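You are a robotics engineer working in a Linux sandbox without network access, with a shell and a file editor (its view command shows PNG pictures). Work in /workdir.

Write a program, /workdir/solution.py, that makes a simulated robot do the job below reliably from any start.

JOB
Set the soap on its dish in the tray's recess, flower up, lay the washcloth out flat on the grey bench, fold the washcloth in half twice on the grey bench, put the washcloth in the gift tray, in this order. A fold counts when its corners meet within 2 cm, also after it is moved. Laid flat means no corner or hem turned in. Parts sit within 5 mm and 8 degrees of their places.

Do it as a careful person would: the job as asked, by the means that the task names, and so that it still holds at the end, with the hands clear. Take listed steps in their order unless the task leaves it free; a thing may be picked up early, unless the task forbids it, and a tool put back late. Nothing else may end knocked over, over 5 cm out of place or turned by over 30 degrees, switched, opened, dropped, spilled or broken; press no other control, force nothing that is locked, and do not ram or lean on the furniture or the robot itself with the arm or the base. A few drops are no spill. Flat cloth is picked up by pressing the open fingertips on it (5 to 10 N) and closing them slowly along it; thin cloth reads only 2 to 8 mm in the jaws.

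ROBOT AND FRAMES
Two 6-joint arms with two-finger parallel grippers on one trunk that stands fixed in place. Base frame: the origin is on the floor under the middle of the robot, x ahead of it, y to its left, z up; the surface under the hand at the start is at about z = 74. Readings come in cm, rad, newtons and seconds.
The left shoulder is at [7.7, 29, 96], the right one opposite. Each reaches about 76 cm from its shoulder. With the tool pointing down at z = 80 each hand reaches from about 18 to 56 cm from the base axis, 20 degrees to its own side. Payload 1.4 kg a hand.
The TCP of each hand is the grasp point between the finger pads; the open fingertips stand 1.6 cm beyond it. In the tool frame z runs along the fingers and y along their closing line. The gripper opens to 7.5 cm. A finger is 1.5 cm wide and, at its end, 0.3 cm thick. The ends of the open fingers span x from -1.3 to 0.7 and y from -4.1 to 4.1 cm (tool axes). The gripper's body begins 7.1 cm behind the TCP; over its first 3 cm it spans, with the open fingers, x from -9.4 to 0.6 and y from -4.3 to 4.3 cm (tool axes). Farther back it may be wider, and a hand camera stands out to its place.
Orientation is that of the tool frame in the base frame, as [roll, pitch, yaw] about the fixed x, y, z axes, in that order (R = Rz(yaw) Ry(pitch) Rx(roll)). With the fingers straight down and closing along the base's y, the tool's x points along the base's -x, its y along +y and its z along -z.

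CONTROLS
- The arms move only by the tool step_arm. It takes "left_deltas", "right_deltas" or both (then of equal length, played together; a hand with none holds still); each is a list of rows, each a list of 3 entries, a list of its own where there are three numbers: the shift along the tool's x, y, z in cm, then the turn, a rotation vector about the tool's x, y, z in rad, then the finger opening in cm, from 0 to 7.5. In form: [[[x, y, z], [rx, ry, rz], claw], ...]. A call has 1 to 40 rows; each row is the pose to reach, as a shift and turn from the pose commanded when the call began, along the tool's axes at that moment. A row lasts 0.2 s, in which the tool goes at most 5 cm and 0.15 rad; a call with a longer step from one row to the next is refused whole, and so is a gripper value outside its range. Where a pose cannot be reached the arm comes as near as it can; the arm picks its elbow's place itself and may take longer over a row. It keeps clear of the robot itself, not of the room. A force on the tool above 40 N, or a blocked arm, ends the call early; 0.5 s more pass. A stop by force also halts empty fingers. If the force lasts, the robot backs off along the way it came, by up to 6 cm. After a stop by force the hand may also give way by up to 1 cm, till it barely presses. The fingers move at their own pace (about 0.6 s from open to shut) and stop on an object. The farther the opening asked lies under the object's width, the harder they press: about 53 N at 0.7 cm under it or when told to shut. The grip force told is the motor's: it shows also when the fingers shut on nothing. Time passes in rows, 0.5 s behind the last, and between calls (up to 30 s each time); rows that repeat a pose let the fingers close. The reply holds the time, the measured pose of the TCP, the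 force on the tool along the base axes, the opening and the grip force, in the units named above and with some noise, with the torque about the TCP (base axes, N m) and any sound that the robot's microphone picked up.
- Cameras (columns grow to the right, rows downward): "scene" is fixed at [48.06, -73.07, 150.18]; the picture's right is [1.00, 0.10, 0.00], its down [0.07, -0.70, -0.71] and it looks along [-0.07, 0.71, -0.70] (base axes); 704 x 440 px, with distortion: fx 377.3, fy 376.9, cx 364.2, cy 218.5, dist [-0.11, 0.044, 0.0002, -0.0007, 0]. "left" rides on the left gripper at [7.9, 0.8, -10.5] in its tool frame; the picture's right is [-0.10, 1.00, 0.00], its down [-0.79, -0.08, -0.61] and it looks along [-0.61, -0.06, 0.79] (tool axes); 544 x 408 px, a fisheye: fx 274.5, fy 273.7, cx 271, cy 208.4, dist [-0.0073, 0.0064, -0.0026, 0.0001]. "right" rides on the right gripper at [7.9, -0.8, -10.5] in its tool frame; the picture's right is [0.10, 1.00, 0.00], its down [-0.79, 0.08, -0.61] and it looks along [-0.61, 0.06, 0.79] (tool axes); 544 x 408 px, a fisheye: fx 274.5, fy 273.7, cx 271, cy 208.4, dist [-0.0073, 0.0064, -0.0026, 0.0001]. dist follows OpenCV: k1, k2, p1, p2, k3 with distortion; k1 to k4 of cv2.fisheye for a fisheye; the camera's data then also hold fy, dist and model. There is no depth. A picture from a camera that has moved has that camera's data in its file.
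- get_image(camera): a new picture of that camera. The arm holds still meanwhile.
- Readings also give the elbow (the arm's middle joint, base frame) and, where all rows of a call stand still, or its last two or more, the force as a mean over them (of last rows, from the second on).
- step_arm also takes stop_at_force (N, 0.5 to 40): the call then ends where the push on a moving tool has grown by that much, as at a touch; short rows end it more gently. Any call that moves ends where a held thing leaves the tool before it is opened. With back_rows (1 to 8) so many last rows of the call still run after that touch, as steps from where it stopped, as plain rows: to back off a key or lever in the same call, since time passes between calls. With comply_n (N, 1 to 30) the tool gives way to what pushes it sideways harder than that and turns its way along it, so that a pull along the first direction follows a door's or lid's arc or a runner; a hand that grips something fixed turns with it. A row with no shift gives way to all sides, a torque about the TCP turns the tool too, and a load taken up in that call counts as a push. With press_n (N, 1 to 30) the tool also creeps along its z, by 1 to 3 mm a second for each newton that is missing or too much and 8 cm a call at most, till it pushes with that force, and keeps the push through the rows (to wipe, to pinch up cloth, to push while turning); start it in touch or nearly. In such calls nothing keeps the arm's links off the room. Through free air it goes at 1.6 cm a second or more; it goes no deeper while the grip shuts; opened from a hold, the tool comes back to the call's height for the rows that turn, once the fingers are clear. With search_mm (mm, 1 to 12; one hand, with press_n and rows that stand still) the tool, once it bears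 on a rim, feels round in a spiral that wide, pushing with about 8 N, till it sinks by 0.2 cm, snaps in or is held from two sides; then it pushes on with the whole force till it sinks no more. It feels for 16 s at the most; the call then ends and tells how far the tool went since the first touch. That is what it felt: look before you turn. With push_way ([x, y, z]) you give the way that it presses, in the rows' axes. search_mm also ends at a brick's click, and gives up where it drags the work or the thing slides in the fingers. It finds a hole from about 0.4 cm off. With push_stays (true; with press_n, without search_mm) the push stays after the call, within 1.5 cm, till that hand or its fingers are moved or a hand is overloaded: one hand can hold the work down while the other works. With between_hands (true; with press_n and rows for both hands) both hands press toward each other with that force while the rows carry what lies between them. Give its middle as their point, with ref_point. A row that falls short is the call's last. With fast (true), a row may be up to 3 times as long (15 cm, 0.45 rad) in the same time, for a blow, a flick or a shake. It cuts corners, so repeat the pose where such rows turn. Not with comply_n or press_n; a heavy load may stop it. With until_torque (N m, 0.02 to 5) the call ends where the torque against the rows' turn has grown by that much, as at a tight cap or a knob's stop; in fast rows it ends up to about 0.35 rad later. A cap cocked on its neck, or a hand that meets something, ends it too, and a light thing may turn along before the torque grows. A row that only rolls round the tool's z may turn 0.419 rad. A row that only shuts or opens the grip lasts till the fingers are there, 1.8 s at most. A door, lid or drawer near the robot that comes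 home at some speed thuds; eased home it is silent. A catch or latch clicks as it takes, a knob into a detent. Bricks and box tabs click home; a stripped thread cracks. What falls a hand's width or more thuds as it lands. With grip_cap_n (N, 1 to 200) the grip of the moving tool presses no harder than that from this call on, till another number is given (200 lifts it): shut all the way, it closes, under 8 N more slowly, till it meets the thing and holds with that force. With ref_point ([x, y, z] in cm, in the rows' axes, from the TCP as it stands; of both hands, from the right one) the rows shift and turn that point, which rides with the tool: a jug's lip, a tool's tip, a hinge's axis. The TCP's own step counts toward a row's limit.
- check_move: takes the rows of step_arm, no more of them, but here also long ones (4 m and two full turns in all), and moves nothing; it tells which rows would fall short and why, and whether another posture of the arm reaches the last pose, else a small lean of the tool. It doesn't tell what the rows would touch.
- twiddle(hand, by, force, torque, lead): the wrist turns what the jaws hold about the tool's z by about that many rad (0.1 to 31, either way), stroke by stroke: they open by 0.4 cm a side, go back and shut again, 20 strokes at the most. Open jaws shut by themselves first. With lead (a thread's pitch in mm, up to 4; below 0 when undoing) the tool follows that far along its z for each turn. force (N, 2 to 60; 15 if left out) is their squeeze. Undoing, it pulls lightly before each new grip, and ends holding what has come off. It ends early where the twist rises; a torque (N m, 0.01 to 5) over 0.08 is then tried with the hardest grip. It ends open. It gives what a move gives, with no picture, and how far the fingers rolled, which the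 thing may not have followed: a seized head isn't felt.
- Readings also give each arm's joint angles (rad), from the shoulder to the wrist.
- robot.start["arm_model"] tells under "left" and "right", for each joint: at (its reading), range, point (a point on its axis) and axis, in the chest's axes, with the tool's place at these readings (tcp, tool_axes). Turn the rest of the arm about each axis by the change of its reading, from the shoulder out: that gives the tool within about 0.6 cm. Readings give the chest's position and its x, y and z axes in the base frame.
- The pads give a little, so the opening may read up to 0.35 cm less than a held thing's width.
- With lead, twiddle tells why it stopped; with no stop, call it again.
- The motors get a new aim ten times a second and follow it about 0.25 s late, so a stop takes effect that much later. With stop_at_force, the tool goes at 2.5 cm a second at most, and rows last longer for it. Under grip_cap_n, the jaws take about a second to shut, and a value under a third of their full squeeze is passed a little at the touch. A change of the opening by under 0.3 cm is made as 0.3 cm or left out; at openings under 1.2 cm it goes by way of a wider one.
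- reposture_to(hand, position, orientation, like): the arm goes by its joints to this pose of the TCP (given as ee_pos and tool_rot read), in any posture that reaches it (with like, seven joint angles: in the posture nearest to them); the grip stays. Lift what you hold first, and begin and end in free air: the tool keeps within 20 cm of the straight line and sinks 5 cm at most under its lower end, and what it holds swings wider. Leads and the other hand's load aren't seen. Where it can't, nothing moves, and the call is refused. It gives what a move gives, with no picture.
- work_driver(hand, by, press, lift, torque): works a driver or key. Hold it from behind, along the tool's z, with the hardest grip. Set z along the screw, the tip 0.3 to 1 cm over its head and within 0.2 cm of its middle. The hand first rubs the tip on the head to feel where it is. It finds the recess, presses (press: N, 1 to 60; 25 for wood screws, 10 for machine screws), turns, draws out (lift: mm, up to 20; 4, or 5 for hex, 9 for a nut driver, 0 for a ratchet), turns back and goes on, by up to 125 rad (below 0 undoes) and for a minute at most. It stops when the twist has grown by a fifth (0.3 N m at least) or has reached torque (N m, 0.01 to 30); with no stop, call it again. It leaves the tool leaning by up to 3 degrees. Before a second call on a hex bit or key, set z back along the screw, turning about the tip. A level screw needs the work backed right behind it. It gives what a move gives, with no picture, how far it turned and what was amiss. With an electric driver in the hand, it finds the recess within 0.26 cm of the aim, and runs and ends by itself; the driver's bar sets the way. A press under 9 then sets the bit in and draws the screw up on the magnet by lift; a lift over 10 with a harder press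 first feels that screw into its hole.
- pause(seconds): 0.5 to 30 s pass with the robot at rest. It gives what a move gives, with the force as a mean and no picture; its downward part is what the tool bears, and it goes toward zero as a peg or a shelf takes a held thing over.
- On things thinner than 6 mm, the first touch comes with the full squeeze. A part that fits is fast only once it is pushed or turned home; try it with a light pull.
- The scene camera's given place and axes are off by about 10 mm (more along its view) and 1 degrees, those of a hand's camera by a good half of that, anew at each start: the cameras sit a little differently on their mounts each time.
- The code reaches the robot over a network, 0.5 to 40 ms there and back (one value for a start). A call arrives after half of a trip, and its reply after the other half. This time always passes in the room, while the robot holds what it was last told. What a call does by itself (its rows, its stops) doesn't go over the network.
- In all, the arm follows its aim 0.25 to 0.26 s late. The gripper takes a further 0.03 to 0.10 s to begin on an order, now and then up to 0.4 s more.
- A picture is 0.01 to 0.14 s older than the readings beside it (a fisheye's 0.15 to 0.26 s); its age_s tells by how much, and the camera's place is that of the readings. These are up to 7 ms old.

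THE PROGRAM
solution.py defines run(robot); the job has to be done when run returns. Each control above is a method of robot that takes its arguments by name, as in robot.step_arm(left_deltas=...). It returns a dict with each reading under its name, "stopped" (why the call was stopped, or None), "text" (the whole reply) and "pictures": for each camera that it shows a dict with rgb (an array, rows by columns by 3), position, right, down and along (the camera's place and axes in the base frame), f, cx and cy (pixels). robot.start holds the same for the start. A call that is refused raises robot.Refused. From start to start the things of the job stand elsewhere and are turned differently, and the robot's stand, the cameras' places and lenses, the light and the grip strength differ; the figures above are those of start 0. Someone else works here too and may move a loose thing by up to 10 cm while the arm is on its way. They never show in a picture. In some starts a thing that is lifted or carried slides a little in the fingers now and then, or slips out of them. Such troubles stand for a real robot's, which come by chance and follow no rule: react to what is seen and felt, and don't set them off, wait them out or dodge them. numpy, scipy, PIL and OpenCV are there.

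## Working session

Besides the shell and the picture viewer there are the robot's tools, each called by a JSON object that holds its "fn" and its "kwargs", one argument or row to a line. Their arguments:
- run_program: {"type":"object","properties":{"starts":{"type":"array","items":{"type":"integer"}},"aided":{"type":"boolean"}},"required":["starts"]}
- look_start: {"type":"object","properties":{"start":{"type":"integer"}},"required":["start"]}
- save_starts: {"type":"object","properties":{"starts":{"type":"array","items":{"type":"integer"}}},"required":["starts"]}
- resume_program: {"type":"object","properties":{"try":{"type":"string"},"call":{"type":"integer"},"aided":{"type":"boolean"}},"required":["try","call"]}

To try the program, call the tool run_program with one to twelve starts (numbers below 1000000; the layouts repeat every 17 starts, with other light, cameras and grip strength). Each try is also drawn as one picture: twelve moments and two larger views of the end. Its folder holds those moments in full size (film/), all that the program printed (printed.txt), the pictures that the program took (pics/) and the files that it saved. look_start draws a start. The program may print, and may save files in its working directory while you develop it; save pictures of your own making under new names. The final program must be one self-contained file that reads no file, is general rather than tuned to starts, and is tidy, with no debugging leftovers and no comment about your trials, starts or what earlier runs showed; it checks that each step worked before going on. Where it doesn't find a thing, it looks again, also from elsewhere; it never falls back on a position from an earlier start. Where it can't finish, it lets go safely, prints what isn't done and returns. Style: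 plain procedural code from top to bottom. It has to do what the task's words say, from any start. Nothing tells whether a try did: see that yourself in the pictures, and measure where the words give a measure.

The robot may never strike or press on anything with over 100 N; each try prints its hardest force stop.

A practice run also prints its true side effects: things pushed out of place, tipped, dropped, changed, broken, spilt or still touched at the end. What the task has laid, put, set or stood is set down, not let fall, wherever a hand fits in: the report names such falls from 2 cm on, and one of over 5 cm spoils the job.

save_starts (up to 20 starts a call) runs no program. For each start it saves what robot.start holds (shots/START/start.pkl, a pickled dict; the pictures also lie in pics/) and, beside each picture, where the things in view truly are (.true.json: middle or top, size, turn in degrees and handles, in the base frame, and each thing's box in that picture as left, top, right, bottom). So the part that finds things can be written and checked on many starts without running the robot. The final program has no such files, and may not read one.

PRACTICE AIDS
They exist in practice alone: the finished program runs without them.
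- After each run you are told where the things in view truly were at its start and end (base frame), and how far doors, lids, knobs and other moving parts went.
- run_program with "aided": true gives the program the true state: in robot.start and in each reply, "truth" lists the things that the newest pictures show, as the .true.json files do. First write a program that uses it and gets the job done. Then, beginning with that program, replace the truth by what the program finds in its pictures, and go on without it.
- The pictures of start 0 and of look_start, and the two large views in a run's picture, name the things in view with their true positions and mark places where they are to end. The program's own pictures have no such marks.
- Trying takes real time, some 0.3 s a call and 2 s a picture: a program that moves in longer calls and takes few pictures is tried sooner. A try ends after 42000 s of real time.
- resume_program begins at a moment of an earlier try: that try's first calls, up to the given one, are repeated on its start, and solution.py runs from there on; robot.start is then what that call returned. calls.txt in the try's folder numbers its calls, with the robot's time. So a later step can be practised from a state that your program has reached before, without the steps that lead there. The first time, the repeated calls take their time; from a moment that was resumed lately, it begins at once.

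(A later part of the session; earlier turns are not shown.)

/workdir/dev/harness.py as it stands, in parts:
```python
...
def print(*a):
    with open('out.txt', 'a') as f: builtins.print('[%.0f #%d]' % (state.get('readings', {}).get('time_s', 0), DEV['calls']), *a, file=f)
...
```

View /workdir/viz/ends035.png

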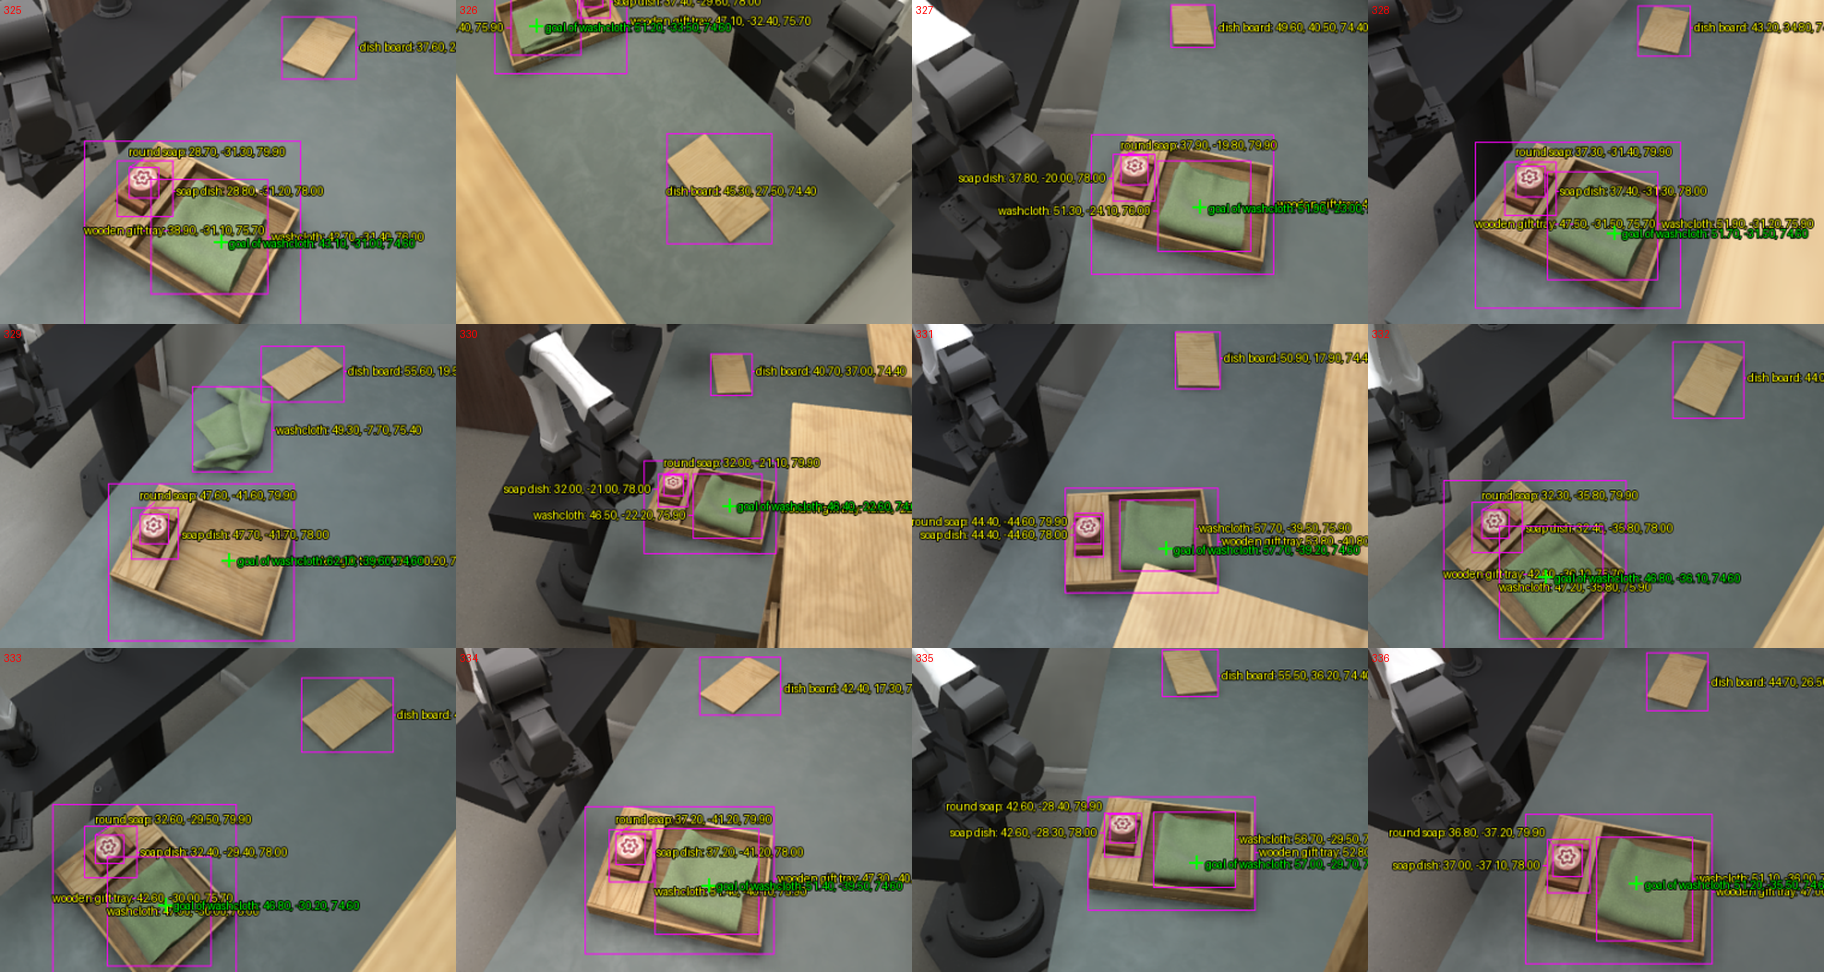

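```bash
cd /workdir; python3 - <<'EOF'
from PIL import Image, ImageDraw
import glob
names=[f'runs/035_start329/pics/{n}.png' for n in ['327_right','330_right','333_right','336_right','570_right']]+[sorted(glob.glob('runs/035_start326/film/*.png'))[-1]]
W=Image.new('RGB',(544*3,408*2))
for i,n in enumerate(names):
    im=Image.open(n).convert('RGB'); im.thumbnail((544,408)); ImageDraw.Draw(im).text((4,4),n[9:],fill=(255,0,0))
    W.paste(im,((i%3)*544,(i//3)*408))
W.save('viz/t329.png')
import numpy as np
C={325:[[49.5,-23.9,74.9],[49.3,-24.0,75.5],[48.9,-23.5,76.0],[49.0,-24.7,76.9]],
326:[[59.5,-28.6,74.9],[59.1,-28.3,75.5],[59.7,-28.1,76.0],[59.9,-29.5,76.9]],
327:[[59.6,-18.9,74.9],[59.5,-19.4,77.0],[59.7,-18.5,76.2],[59.4,-18.9,75.5]],
328:[[59.4,-24.6,74.9],[58.9,-24.3,75.5],[59.1,-24.1,76.1],[59.2,-25.2,77.0]],
330:[[54.6,-16.2,74.9],[54.2,-15.9,75.4],[54.2,-15.9,76.0],[54.5,-17.0,77.1]],
331:[[61.6,-31.1,74.9],[63.0,-30.9,77.2],[62.4,-30.4,76.1],[61.7,-31.1,75.5]],
332:[[54.4,-29.2,75.4],[55.1,-29.5,74.9],[55.2,-30.4,76.9],[54.4,-28.9,76.5]],
333:[[54.8,-23.6,74.9],[54.4,-23.6,75.5],[54.2,-23.0,76.1],[54.3,-24.1,77.0]],
334:[[57.8,-33.6,74.9],[57.7,-33.5,75.5],[58.5,-32.1,75.9],[59.0,-33.2,77.0]],
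335:[[64.4,-23.0,75.0],[64.2,-23.6,77.1],[63.7,-22.5,76.3],[64.1,-22.7,75.5]],
336:[[57.5,-28.9,74.9],[57.1,-29.0,75.5],[57.6,-27.8,76.0],[58.0,-28.9,76.9]]}
for s,c in C.items():
    c=np.array(c); d=c[:,None]-c
    print(s,'plan',np.linalg.norm(d[...,:2],axis=-1).max().round(2),'3d',np.linalg.norm(d,axis=-1).max().round(2),'height',np.ptp(c[:,2]).round(1))
EOF
grep -n "def check_in_tray" -A62 solution.py
```

```text
325 plan 1.2 3d 2.21 height 2.0
326 plan 1.44 3d 2.23 height 2.0
327 plan 0.92 3d 2.16 height 2.1
328 plan 1.1 3d 2.19 height 2.1
330 plan 1.14 3d 2.34 height 2.2
331 plan 1.41 3d 2.7 height 2.3
332 plan 1.7 3d 2.2 height 2.0
333 plan 1.1 3d 2.22 height 2.1
334 plan 1.66 3d 2.45 height 2.1
335 plan 1.21 3d 2.19 height 2.1
336 plan 1.3 3d 2.06 height 2.0
1924:def check_in_tray(leeway):
1925-    """Looks down at the stack, from as near as the hand stays upright, and sees that it lies square inside."""
1926-    middle = on_tray(COMPARTMENT)
1927-    poses = [pose_at(placed(middle, [-back, 0, 0]), 96, middle[3], opening=OPEN) for back in np.arange(4.0, 16.0)]
1928-    travel("right", next((pose for pose in poses if reachable("right", pose, 8.0)), poses[-1]))
1929-    view = look("right")
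1930-    follow_box(view, "tray", TRAY_SIZE)
1931-    shape = seen_shape([view], middle[2] + 1.2)
1932-    corners = fit_sheet(shape)
1933-    sides, strays, blunt = sheet_faults(shape, corners)
1934-    print(f"laid in with sides {sides.round(1)}, straying {strays:.1f} cm, blunt by {blunt:.1f} cm")
1935-    outside = beyond_box(corners, on_tray(COMPARTMENT), np.full(2, COMPARTMENT_SIDE)).max()
1936-    if max(np.abs(sides - HALF - 0.8).max() - 2.7, outside - 0.8, blunt - 2.8) > leeway:
1937-        raise Mishap("the folded washcloth does not lie neatly in the tray")
1938-    return corners
1939-
1940-
1941-def check_corners(corners, leeway):
1942-    """Sees that the corners still meet. One that the top layer overhangs is taken to lie as it did on the bench."""
1943-    ahead, left = sheet_axes(corners)
1944-    outermost, top = stack_corners("right", corners[3], (-left, -ahead), on_tray(COMPARTMENT)[2])
1945-    hidden = outermost + ((top - outermost) @ ahead - max(world["overhang"], 0)) * ahead
1946-    apart = widest_gap(outermost, top, hidden)
1947-    print(f"in the tray the corners lie {apart:.1f} cm apart")
1948-    if apart > TRAY_GAP + leeway:
1949-        raise Mishap("the washcloth's corners have come apart")
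1950-
1951-
1952-# ---------------------------------------------------------------- the job
1953-
1954-THING_MOVES, SEARCHES = 14, 4
1955-LEEWAYS = (0.0, 0.0, 0.1, 0.2, 0.4, 2.0)
1956-
1957-
1958-def free_hands():
1959-    """Lowers what the hands still hold to the bench, lets go and draws them back."""
1960-    for hand in filter(holds_solid, HANDS):
1961-        put_down_here(hand)
1962-    holding = [hand for hand in HANDS if LEAST_OPENING[1] < opening_of(hand) <= 2.2]
1963-    for hand in HANDS:
1964-        if hand not in holding:
1965-            set_opening(hand, OPEN)
1966-            park(hand)
1967-    if holding:
1968-        middle = find_lane()[0]
1969-        width = min(length(aim_of("left")[:2] - aim_of("right")[:2]) - 3, 24) if len(holding) == 2 else 0.0
1970-        for z in (max(aim_of(holding[0])[2], 88), BENCH_Z + 3):
1971-            goals = {hand: pose_at([world["front"] + 16, middle + SIDE[hand] * width / 2], z, *aim_of(hand)[3:5])
1972-                     for hand in holding}
1973-            for _ in range(3):
1974-                if not move_both(goals, step=2.0):
1975-                    break
1976-                come_to_rest(holding[0])
1977-        play({hand: [opened(aim_of(hand), OPEN)] * 3 for hand in holding})
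1978-        park(*holding)
1979-
1980-
1981-def put_in_tray(thing):
1982-    """Brings the dish into the recess, or the soap onto the dish, by as many moves as that takes."""
1983-    state["failed"], searches = [], 0
1984-    for _ in range(THING_MOVES):
1985-        try:
1986-            place = find_thing(thing)
```

View /workdir/viz/t329.png

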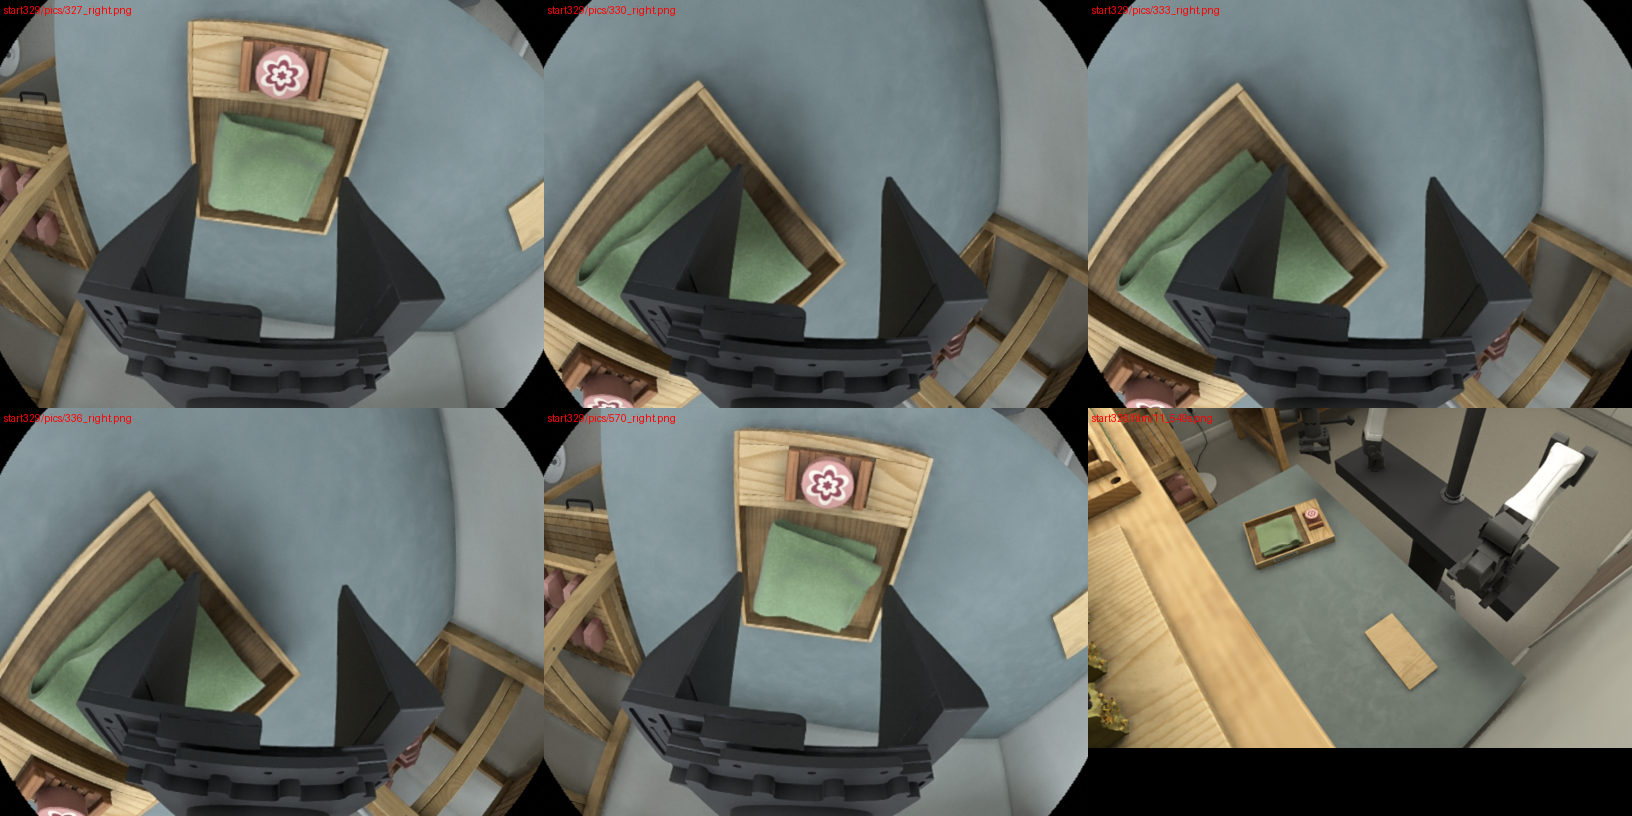

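```bash
cd /workdir; grep -n "def pat" -A22 solution.py; grep -n "pat(" solution.py; for d in runs/030_* runs/025_start10[2-9]; do echo $d; grep -h "TRUE" $d/printed.txt $d/out.txt 2>/dev/null | tail -5 | cut -c1-230; done
```

```text
1532:def pat(hand, corner, inward, level):
1533-    """Presses a corner, which springs up when it is let go, flat with the fingertips."""
1534-    place = corner + 3.5 * inward
1535-    yaw = reached_yaw(hand, place, heading(inward) + 90)
1536-    if yaw is not None:
1537-        pose = pitched(hand, pose_at(place, BENCH_Z + 1.2, yaw, opening=2.5))
1538-        travel(hand, raised(pose, level + 2.2 - pose[2]), height=level + 6)
1539-        press(hand, 8, [aim_of(hand)] * 14)
1540-        lift_off(hand, 6.0, step=1.5)
1541-
1542-
1543-def carry(paths, step=3.0):
1544-    """Takes the hands that hold the cloth through these poses; a second time if an arm fell short."""
1545-    for _ in range(2):
1546-        rows = {hand: [] for hand in paths}
1547-        for leg in zip(*[zip([aim_of(hand)] + goals, goals) for hand, goals in paths.items()]):
1548-            count = max(len(line(start, goal, step)) for start, goal in leg)
1549-            for hand, (start, goal) in zip(paths, leg):
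1550-                rows[hand] += list(np.linspace(start, goal, count + 1)[1:])
1551-        stop = play(rows)
1552-        if not all(holds_cloth(hand) for hand in paths):
1553-            raise Mishap("the washcloth slipped from the fingers")
1554-        if stop is None:
1532:def pat(hand, corner, inward, level):
1859:        pat(hand, target + FIRST_SKEW * left, unit(-ahead - SIDE[hand] * left), BENCH_Z + 1.0)
1889:    pat("left", world["corner"], unit(right - ahead), BENCH_Z + 2.0)
runs/030_start309
[714 #440] TRUE cloth [[27.2, 13.9, 74.4], [56.9, 13.3, 74.3], [55.7, -16.4, 74.3], [26.6, -15.3, 74.4]] open 0.99 top 74.9 gaps [29.1 29.2 29.7 29.7 41.6 41.7]
[770 #474] TRUE cloth [[51.6, 13.3, 75.1], [51.7, 13.4, 74.3], [50.7, -16.3, 74.3], [50.4, -15.6, 75.5]] open 0.51 top 76.2 gaps [ 0.8  1.4 28.9 29.1 29.6 29.7]
[843 #515] TRUE cloth [[51.9, 5.0, 74.9], [52.1, 5.1, 74.3], [52.3, 3.9, 76.3], [51.6, 5.5, 75.4]] open 0.27 top 78.0 gaps [0.6 0.8 1.3 1.8 2.  2.3]
[874 #528] TRUE cloth [[60.0, -28.3, 75.5], [59.9, -28.1, 74.9], [60.3, -29.5, 76.9], [59.9, -28.0, 76.0]] open 0.26 top 78.6 gaps [0.6 0.6 1.1 1.8 1.9 2.5]
[901 #551] TRUE soap True [0.19, 0.07] 78.7 tilt 0
runs/030_start408
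[961 #578] TRUE cloth [[38.0, 14.8, 75.1], [67.0, 14.9, 74.6], [66.8, -14.6, 75.1], [37.5, -14.0, 74.8]] open 1.0 top 75.1 gaps [28.8 29.  29.3 29.5 41.2 41.3]
[1024 #618] TRUE cloth [[56.8, 14.5, 74.6], [55.0, 14.8, 74.4], [53.0, -14.7, 74.8], [53.5, -13.7, 75.1]] open 0.5 top 76.7 gaps [ 1.2  1.8 28.4 28.5 29.4 29.6]
[1099 #660] TRUE cloth [[57.2, 5.6, 74.5], [55.5, 6.0, 74.3], [56.2, 4.7, 76.0], [56.5, 5.9, 75.4]] open 0.26 top 78.5 gaps [1.2 1.4 1.5 1.8 2.  2.3]
[1131 #673] TRUE cloth [[69.6, -25.8, 75.1], [68.0, -25.3, 74.9], [69.2, -26.7, 76.5], [68.9, -25.3, 76.1]] open 0.26 top 78.9 gaps [1.3 1.5 1.5 1.7 1.7 2.4]
[1154 #693] TRUE soap True [-0.03, 0.04] 78.7 tilt 0
runs/025_start102
[394 #250] TRUE cloth [[67.1, 14.2, 74.3], [37.3, 13.6, 74.3], [37.3, -14.8, 75.5], [65.9, -15.7, 74.3]] open 0.99 top 75.5 gaps [28.4 28.6 29.8 29.9 40.9 41.6]
[458 #291] TRUE cloth [[55.5, 14.5, 74.3], [55.5, 14.1, 75.3], [54.9, -14.2, 75.3], [54.6, -15.3, 74.3]] open 0.51 top 76.3 gaps [ 1.1  1.5 28.3 28.7 29.4 29.8]
[530 #328] TRUE cloth [[55.8, 6.7, 74.3], [55.8, 6.3, 74.9], [55.6, 6.2, 75.5], [55.8, 4.9, 76.4]] open 0.26 top 78.2 gaps [0.6 0.7 1.3 1.6 2.1 2.8]
[565 #344] TRUE cloth [[67.5, -25.1, 74.9], [67.3, -25.2, 75.5], [67.0, -25.5, 76.1], [67.4, -26.8, 76.9]] open 0.26 top 78.6 gaps [0.6 0.7 1.4 1.6 2.1 2.6]
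[576 #353] TRUE soap True [0.08, -0.05] 78.7 tilt 0
runs/025_start103
[364 #232] TRUE cloth [[61.7, 11.2, 74.4], [32.1, 10.2, 74.4], [32.7, -18.8, 74.4], [61.9, -18.6, 74.3]] open 1.0 top 74.8 gaps [29.  29.2 29.6 29.8 41.4 41.7]
[421 #267] TRUE cloth [[51.3, 10.9, 74.4], [50.9, 11.7, 75.1], [52.7, -17.1, 75.3], [52.0, -18.5, 74.3]] open 0.52 top 76.2 gaps [ 1.1  1.9 28.  28.9 29.4 30.2]
[488 #302] TRUE cloth [[52.1, 4.5, 74.3], [51.7, 5.3, 74.9], [52.2, 4.9, 75.5], [51.5, 4.5, 76.5]] open 0.27 top 78.2 gaps [0.9 1.1 1.3 1.3 1.8 2.3]
[523 #318] TRUE cloth [[58.2, -26.1, 74.9], [58.6, -26.4, 75.5], [59.1, -26.3, 76.0], [58.5, -26.9, 77.0]] open 0.25 top 78.5 gaps [0.7 0.8 1.3 1.4 1.6 2.3]
[534 #327] TRUE soap True [0.11, 0.05] 78.7 tilt 0
runs/025_start105
[168 #119] TRUE dish True [0.06, 0.14] 76.8 tilt 0
runs/025_start106
[365 #233] TRUE cloth [[61.2, 26.2, 74.3], [31.6, 25.5, 74.3], [32.4, -3.7, 74.4], [61.6, -3.4, 74.3]] open 1.0 top 75.0 gaps [29.2 29.2 29.6 29.6 41.5 41.7]
[423 #268] TRUE cloth [[50.6, 26.2, 74.3], [50.6, 26.9, 75.2], [52.8, -2.1, 75.6], [51.8, -3.1, 74.3]] open 0.51 top 76.2 gaps [ 1.1  1.9 28.4 29.1 29.3 30. ]
[492 #304] TRUE cloth [[52.5, 10.7, 74.3], [52.5, 11.3, 75.0], [51.5, 11.7, 75.5], [51.0, 10.3, 76.4]] open 0.26 top 78.1 gaps [0.9 1.2 1.7 1.9 2.3 2.6]
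[527 #320] TRUE cloth [[59.9, -17.8, 74.9], [60.1, -17.7, 75.5], [59.4, -17.1, 76.0], [58.7, -18.2, 77.0]] open 0.26 top 78.5 gaps [0.6 1.  1.4 1.6 2.1 2.5]
[538 #329] TRUE soap True [-0.03, 0.25] 78.7 tilt 0
runs/025_start107
[393 #251] TRUE cloth [[61.6, 15.1, 74.3], [31.9, 14.0, 74.4], [32.6, -14.6, 74.3], [61.8, -14.7, 74.3]] open 1.0 top 74.9 gaps [28.6 29.2 29.7 29.8 41.4 41.5]
[450 #285] TRUE cloth [[51.3, 15.0, 74.3], [51.0, 14.9, 75.3], [53.1, -13.2, 75.5], [52.7, -14.3, 74.3]] open 0.52 top 76.3 gaps [ 1.   1.7 28.2 28.3 29.3 29.3]
[518 #320] TRUE cloth [[51.4, 5.9, 74.3], [51.1, 5.8, 74.9], [51.7, 5.9, 75.3], [52.1, 4.5, 76.3]] open 0.27 top 77.9 gaps [0.7 0.7 1.  1.8 2.2 2.5]
[553 #335] TRUE cloth [[57.4, -24.3, 74.9], [56.8, -24.8, 75.5], [57.4, -24.5, 75.9], [57.6, -25.6, 77.0]] open 0.25 top 78.6 gaps [0.8 1.  1.  1.6 1.9 2.5]
[563 #344] TRUE soap True [0.25, 0.0] 78.7 tilt 0
runs/025_start108
[447 #274] TRUE cloth [[67.1, 4.7, 74.3], [37.5, 4.6, 74.3], [37.1, -24.6, 74.4], [66.6, -25.2, 74.3]] open 1.0 top 74.9 gaps [29.2 29.5 29.6 29.9 41.7 41.9]
[505 #309] TRUE cloth [[53.1, 4.9, 74.3], [53.2, 5.3, 75.2], [53.0, -23.9, 75.4], [53.0, -24.7, 74.3]] open 0.51 top 76.1 gaps [ 1.   1.4 28.8 29.2 29.6 30. ]
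[573 #344] TRUE cloth [[53.2, 2.6, 74.3], [53.2, 3.0, 74.9], [52.8, 2.9, 75.5], [53.3, 1.7, 76.2]] open 0.26 top 77.8 gaps [0.7 0.7 1.3 1.5 1.8 2.1]
[609 #360] TRUE cloth [[68.6, -31.1, 74.9], [68.6, -31.1, 75.5], [68.6, -31.2, 76.1], [69.5, -32.3, 76.8]] open 0.26 top 78.3 gaps [0.6 0.6 1.2 1.6 2.  2.4]
[620 #369] TRUE soap True [0.18, 0.22] 78.7 tilt 0
```

```bash
cd /workdir; sed -n 1690,1925p solution.py; sed -n 1995,2041p solution.py; grep -rIl "08:34" runs 2>/dev/null | head
```

```text
    Gives the distance between the two corners, or None where no corner came free.
    """
    middle, end = max(middle, -6.0), np.clip(world["front"] + 29, 57, 59)
    turns = {"left": (0, 0), "right": (yaw + 5, 0)}
    carry(abreast([(42, 101)], middle, 28.5, turns))
    carry(abreast([(26, 102)] * 4 + [(29, 99), (end - 6, 80), (end, 76.5)], middle, 30.5, turns))
    let_go({"left": 0 * LEFT}, 3.0)
    move("left", pose_at([end - 19, middle + 4], 96, -20, opening=OPEN))
    shape, held = seen_shape([look("left")]), true_tool("right")[0][:2]
    angles, _, crooked = bends(shape)
    span = length(shape["points"] - held)
    best = np.argmin(shape["points"][:, 0] / 3 + np.abs(angles - 90) / 20 + np.minimum(crooked, 1.0) / 0.25
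                     + np.abs(span - 26.5) / 2)
    print(f"the next corner makes {angles[best]:.0f} degrees, {span[best]:.1f} cm from the held one")
    if not (55 < angles[best] < 130 and 20 < span[best] < 30):
        return None
    corner = shape["points"][best]
    to_held = unit(held - corner)
    yaw = heading(to_held)
    pitch = next((pitch for pitch in (24, 16, 8) if clear_of_beam(pose_at(corner, BENCH_Z + 1, yaw, pitch), 1.5)), 0)
    take_edge("left", corner, across(to_held), to_held, HEM_ASIDE, yaw, pitch)
    return span[best]


def take_two_corners(middle):
    """Gets two neighbouring corners into the hands. Gives the right hand's yaw and the corners' distance."""
    yaws = take_a_corner(world.pop("corner", None))
    for _ in range(5):
        shape, trail = trail_out(middle, yaws[0])
        if trail > 31.0 and take_beside_tip(shape):
            span = take_neighbouring_corner(middle, yaws[1])
            if span is not None:
                return yaws[1], span
        yaws = take_lowest_corner(middle, trail)
    raise Mishap("two neighbouring corners of the washcloth were not found")


def lay_toward_robot(middle, width, turns):
    """Lifts the cloth by two neighbouring corners, brushes its hem back and lays it down. Gives its middle."""
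    end = max(world["front"] + 3.5, 26) + HEM_DEPTH + 0.5
    start = max(np.mean([aim_of(hand)[0] for hand in HANDS]), end + 10)
    carry(abreast([(start, 100), (end + 30, 104), (end + 32, 104)] + [(end + 32, 104)] * 6, middle, width - 0.5, turns))
    carry(abreast([(end + 31, 100), (end + 24, 97.5), (end + 3, 77.5), (end, 75.4)], middle, width, turns), step=2.2)
    let_go({hand: -AHEAD * (turns[hand][1] == HEM_PITCH) for hand in HANDS}, 6.0)
    world["corner"] = np.array([end - HEM_DEPTH, middle + CLOTH_SIDE / 2])
    return world["corner"] + CLOTH_SIDE / 2 * (AHEAD - LEFT)


def take_near_corners(corners):
    ahead, left = sheet_axes(corners)
    for hand, corner in zip(HANDS, corners):
        take_edge(hand, corner, ahead, -SIDE[hand] * left, HEM_ASIDE, heading(ahead) - 90 * SIDE[hand], HEM_PITCH)


def lay_flat():
    """Lays the cloth out flat between tray and board, from however it lies. Gives its corners."""
    check_boxes()
    middle = find_lane()[0]
    yaw, span = take_two_corners(middle)
    by_hems = {hand: (-90 * SIDE[hand], HEM_PITCH) for hand in HANDS}
    place = lay_toward_robot(middle, min(span + 0.5, 25.0), dict(by_hems, right=(yaw, 14 * (yaw > 0))))
    shortest = 14.5
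    for attempt in range(5):
        corners, sides, strays, blunt = measure_sheet(place)
        print(f"laid out with sides {sides.round(1)}, straying {strays:.1f} cm, blunt by {blunt:.1f} cm")
        if attempt > 0 and sides.min() > CLOTH_SIDE - 0.45 - 0.25 * attempt and strays < 1.3 and blunt < 1.2:
            return corners
        if attempt == 4 or sides[1] < 21 or sides.min() < min(shortest + 1.5, CLOTH_SIDE - 3):
            break
        shortest = sides.min()
        take_near_corners(corners)
        apart = length(true_tool("left")[0] - true_tool("right")[0])
        place = lay_toward_robot(middle, min(CLOTH_SIDE - 2 * HEM_ASIDE + 0.3, apart + 3.5), by_hems)
    raise Mishap("the washcloth did not come to lie flat")


def uncover(thing):
    """Lifts the cloth off a thing that may lie under it and puts it down clear of that."""
    hidden = find_cloth()["middle"]
    yaw = take_a_corner()[1]
    carry({"right": [pose_at([max(world["front"] + 12, 40), find_lane()[0] - 4], z, yaw) for z in (98, 117)]})
    view = look("scene")
    found = spot_thing(view, thing)
    room = np.min([length(MAP - (hidden if found is None else found[:2])) - 6, MAP[..., 0] - world["front"],
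                   beyond_box(MAP, world["tray"], TRAY_SIZE)], 0)
    if world["board"] is not None:
        room = np.minimum(room, beyond_box(MAP, world["board"], BOARD_SIZE) + 2)
    reach = length(MAP - arms["right"]["base"][:2])
    pile = MAP.reshape(-1, 2)[np.argmax(room - np.maximum(reach - 60, 0) - 50 * (MAP[..., 1] < world["tray"][1]))]
    ends = [pile + 11 * towards(outward("right", pile) + turn) for turn in range(90, 271, 15)]
    end = max(ends, key=lambda end: on_map(room, [end])[0])
    carry({"right": [pose_at(pile, 117, yaw), pose_at(pile, 87, yaw), pose_at(end, BENCH_Z + 2, yaw)]})
    let_go({"right": 0 * end}, 4.0)
    world["corner"] = end + 1.5 * unit(end - pile)

# ---------------------------------------------------------------- folding the cloth and laying it in

# A hem that is let go comes to lie this much beyond its depth in the jaws. The first fold is laid askew by
# about half of what the inner layer gains on the outer one in the second, and the second a little short of
# the far edge, toward which the top layer creeps on the way into the tray.
HEM_FALL, FIRST_SKEW = {"left": 0.85, "right": 1.35}, 0.7
END_DEPTH, END_ASIDE, END_FALL, END_CREEP = 4.6, 6.5, -0.7, 0.3
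CREASE_DEPTH, CREASE_AHEAD = 5.5, 0.5
HALF, STACK_HEIGHT = CLOTH_SIDE / 2, 2.4

# The widest gap allowed between the corners that are seen; in the tray more of them are hidden.
BENCH_GAP, TRAY_GAP = 1.9, 1.7

# The held crease's way into the tray: how far short of its place, and how high over the floor.
TRAY_WAY = ((14.5, 7.2), (9.0, 6.2), (3.0, 4.6), (0.5, 3.4), (-0.6, 2.0))


def sight_corner(hand, ways):
    """The corner that the held hem is to come down on."""
    shape = seen_shape([look(hand)], BENCH_Z + 0.2)
    low = shape["points"][shape["seen"] & (length(shape["points"] - aim_of(hand)[:2]) < 20)]
    fit = fit_corner(shape, low[np.argmin(low @ (ways[0] + ways[1]))], ways) if len(low) else None
    if fit is None:
        raise Mishap("the corner to fold onto is not seen")
    return fit[0]


def top_corner(view, corner, ways, floor):
    """The corner of a stack's top layer, whose face is lighter than the layers that show beyond its edges."""
    light = np.log(cv2.GaussianBlur(view["gray"], (0, 0), 1.0) + 5)
    slants, along, depths = np.meshgrid(np.linspace(-0.3, 0.3, 13), np.linspace(0.5, 3.5, 16),
                                        np.arange(-3.0, 4.0, 0.1), indexing="ij")
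    for way, inward in (ways, ways[::-1]) * 2:
        points = corner + along[..., None] * way + (depths + slants * along)[..., None] * inward
        pixels = project(view, np.insert(points, 2, floor + STACK_HEIGHT, -1))
        rise = np.median(gaussian_filter1d(sample(light, pixels), 1.2, order=1), 1).max(0)
        edges = (rise > max(0.006, rise.max() / 4)) & (rise >= np.roll(rise, 1)) & (rise > np.roll(rise, -1))
        if edges.any():
            corner = corner + depths[0, 0, edges][-1] * inward
    return corner


def stack_corners(hand, corner, ways, floor):
    """The outermost and the top corner of a stack, where all four of the cloth's corners lie."""
    outermost, *ways = sight_from_outside(hand, corner, ways, floor)
    return outermost, top_corner(look(hand), outermost, ways, floor)


def widest_gap(*points):
    return length(np.array(points)[:, None] - points).max()


def fold_in_half(corners, leeway):
    """Folds the near edge onto the far one, with both hands. Gives the corners of the doubled cloth."""
    ahead, left = sheet_axes(corners)
    take_near_corners(corners)
    far = corners[2:, 0].mean() - 5
    back = np.clip(far - max(world["front"] + 19, 49), 0, aim_of("left")[0] - 26)
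    lifted = {hand: pose_at(aim_of(hand)[:2] - back * ahead, 83, *aim_of(hand)[3:5]) for hand in HANDS}
    carry({hand: [pose, shifted(pose, np.r_[(far - back - 11 - pose[0]) * ahead, -1])]
           for hand, pose in lifted.items()}, step=1.5)
    targets = [sight_corner(hand, (-ahead, -SIDE[hand] * left)) for hand in HANDS]
    left = unit(targets[0] - targets[1])
    ahead = -across(left)
    middle = np.mean(targets, 0) - HEM_DEPTH * ahead + FIRST_SKEW * left
    width = length(aim_of("left")[:2] - aim_of("right")[:2])
    paths = {hand: [pose_at(middle + SIDE[hand] * width / 2 * left - (HEM_FALL[hand] + short) * ahead, z,
                            heading(ahead) - 90 * SIDE[hand], HEM_PITCH)
                    for short, z in ((2.5, 80), (0.5, 77.5), (0, 75.6))] for hand in HANDS}
    carry(paths, step=1.2)
    arrive({hand: path[-1] for hand, path in paths.items()})
    let_go({hand: ahead for hand in HANDS})
    world["corner"] = targets[1]
    for hand, target in zip(HANDS, targets):
        pat(hand, target + FIRST_SKEW * left, unit(-ahead - SIDE[hand] * left), BENCH_Z + 1.0)
    corners, sides, strays, blunt = measure_sheet(middle - 4 * ahead, BENCH_Z + 0.5)
    print(f"folded once with sides {sides.round(1)}, straying {strays:.1f} cm, blunt by {blunt:.1f} cm")
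    excess = np.abs(sides - [HALF + 0.3, CLOTH_SIDE + 1.1] * 2) - [1.1, 1.4, 1.1, 1.4]
    if max(*excess, blunt - 1.7) > leeway:
        raise Mishap("the first fold is not true")
    return corners


def fold_again(corners, leeway):
    """Folds the right end onto the left one, with the right hand. Gives the corners of the stack."""
    ahead, left = sheet_axes(corners)
    park("left")
    back = max(corners[3, 1] - max(find_lane()[1] + HALF + 7.5, 8), 0)
    last = corners[3] - (back + END_DEPTH - 2) * left - (END_ASIDE - 1) * ahead
    last = pitched("right", pose_at(last, 76, heading(ahead)))
    pitch = 30 if last is None else last[4]
    take_edge("right", corners[2], left, -ahead, END_ASIDE, heading(ahead), pitch, layers=2, depth=END_DEPTH)
    pose = pose_at(aim_of("right")[:2] - back * left, 83, *aim_of("right")[3:5])
    carry({"right": [pose]}, step=1.5)
    world["corner"], right, _ = sight_from_outside("left", corners[3] - (back + 1.0) * left, (-left, -ahead))
    park("left")
    ahead = across(right)
    goal = world["corner"] + (END_DEPTH + END_FALL) * right - (END_ASIDE + END_CREEP) * ahead
    stations = ((12, 82.5), (2.5, 80.5), (0.5, 78), (0, 76.3))
    path = [pose_at(goal + short * right, z, heading(ahead), pose[4]) for short, z in stations]
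    carry({"right": path}, step=1.2)
    arrive({"right": path[-1]})
    let_go({"right": -right}, OPEN)
    move("right", pose_at([32, -18], 96, 0, opening=OPEN))
    pat("left", world["corner"], unit(right - ahead), BENCH_Z + 2.0)
    outermost, top = stack_corners("left", world["corner"], (right, -ahead), BENCH_Z)
    apart, world["overhang"] = widest_gap(world["corner"], outermost, top), (top - world["corner"]) @ ahead
    corners, sides, _, _ = measure_sheet(world["corner"] + HALF / 2 * (right - ahead), BENCH_Z + 1.0)
    print(f"folded twice with sides {sides.round(1)} and corners {apart:.1f} cm apart")
    if np.abs(sides - HALF - 0.4).max() > 2.2 + leeway or apart > BENCH_GAP + leeway:
        raise Mishap("the second fold is not true")
    return corners


def lay_in_tray(corners):
    """Takes the stack by its crease and draws it over the tray's rim, so that its corners trail taut."""
    ahead, left = sheet_axes(corners)
    park(*HANDS)
    check_boxes()
    grip = np.array([CREASE_AHEAD, CREASE_DEPTH - HALF / 2 - 0.4])
    held = corners.mean(0) + grip @ [ahead, left]
    stations = [on_tray(COMPARTMENT + np.r_[grip + [0, short], z]) for short, z in TRAY_WAY]
    poses = [pose_at(held, BENCH_Z + 1.5, heading(ahead))] + [pose_at(place, *place[2:]) for place in stations]
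    poses = [pitched("right", pose) for pose in poses]
    if any(pose is None for pose in poses):
        raise GiveUp("the tray is out of reach")
    pitch = max(pose[4] for pose in poses)
    travel("right", pose_at(held - 2 * left, BENCH_Z + 7.5, heading(ahead), pitch, opening=OPEN))
    if not scoop("right", held - CREASE_DEPTH * left, left, heading(ahead), pitch, 4, CREASE_DEPTH):
        raise Mishap("the folded washcloth was not taken whole")
    pitch = aim_of("right")[4]
    lifted = pose_at(held - 1.5 * left, stations[0][2], heading(ahead), pitch)
    carry({"right": [lifted] + [pose_at(place, *place[2:], pitch) for place in stations]}, step=1.3)
    tray_left = across(towards(stations[-1][3]))
    press("right", 5, [aim_of("right")] * 8)
    let_go({"right": -tray_left}, 5.5)
    world["corner"] = on_tray(COMPARTMENT + [HALF / 2, HALF / 2, 0])[:2]


def check_in_tray(leeway):
    """Looks down at the stack, from as near as the hand stays upright, and sees that it lies square inside."""
            print(f"starting over with the {thing}: {mishap}")
            free_hands()
    raise GiveUp(f"the {thing} would not sit in its place")


def pack_cloth():
    """Spreads, folds and packs the cloth. Where a check fails it starts over, later on less strict with the folds."""
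    for leeway in LEEWAYS:
        try:
            corners = fold_in_half(lay_flat(), leeway)
            lay_in_tray(fold_again(corners, leeway))
            check_corners(check_in_tray(min(leeway, 0.4)), min(leeway, 0.3))
            return
        except Mishap as mishap:
            print(f"the washcloth has to be done anew: {mishap}")
            free_hands()
    raise GiveUp("the washcloth would not come out right")


def do_job(to_do):
    """Does the steps in their order, striking each from the list, and at last sees that the soap has stayed put."""
    calibrate()
    put_in_tray("dish")
    to_do.pop(0)
    put_in_tray("soap")
    soap = to_do.pop(0)
    pack_cloth()
    cloth = to_do.pop(0)
    if not seated("soap", within=0.55):
        to_do += [soap, cloth]
        put_in_tray("soap")
        to_do.pop(0)
        check_in_tray(leeway=1.0)
        to_do.pop(0)


def run(robot):
    begin(robot)
    to_do = ["dish in the recess", "soap on the dish, flower up", "washcloth laid flat, folded twice and in the tray"]
    try:
        try:
            do_job(to_do)
        finally:
            free_hands()
    except (GiveUp, Mishap, robot.Refused) as trouble:
        print(f"stopped: {trouble}")
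    print("not done: " + "; ".join(to_do) if to_do else "all done")
```

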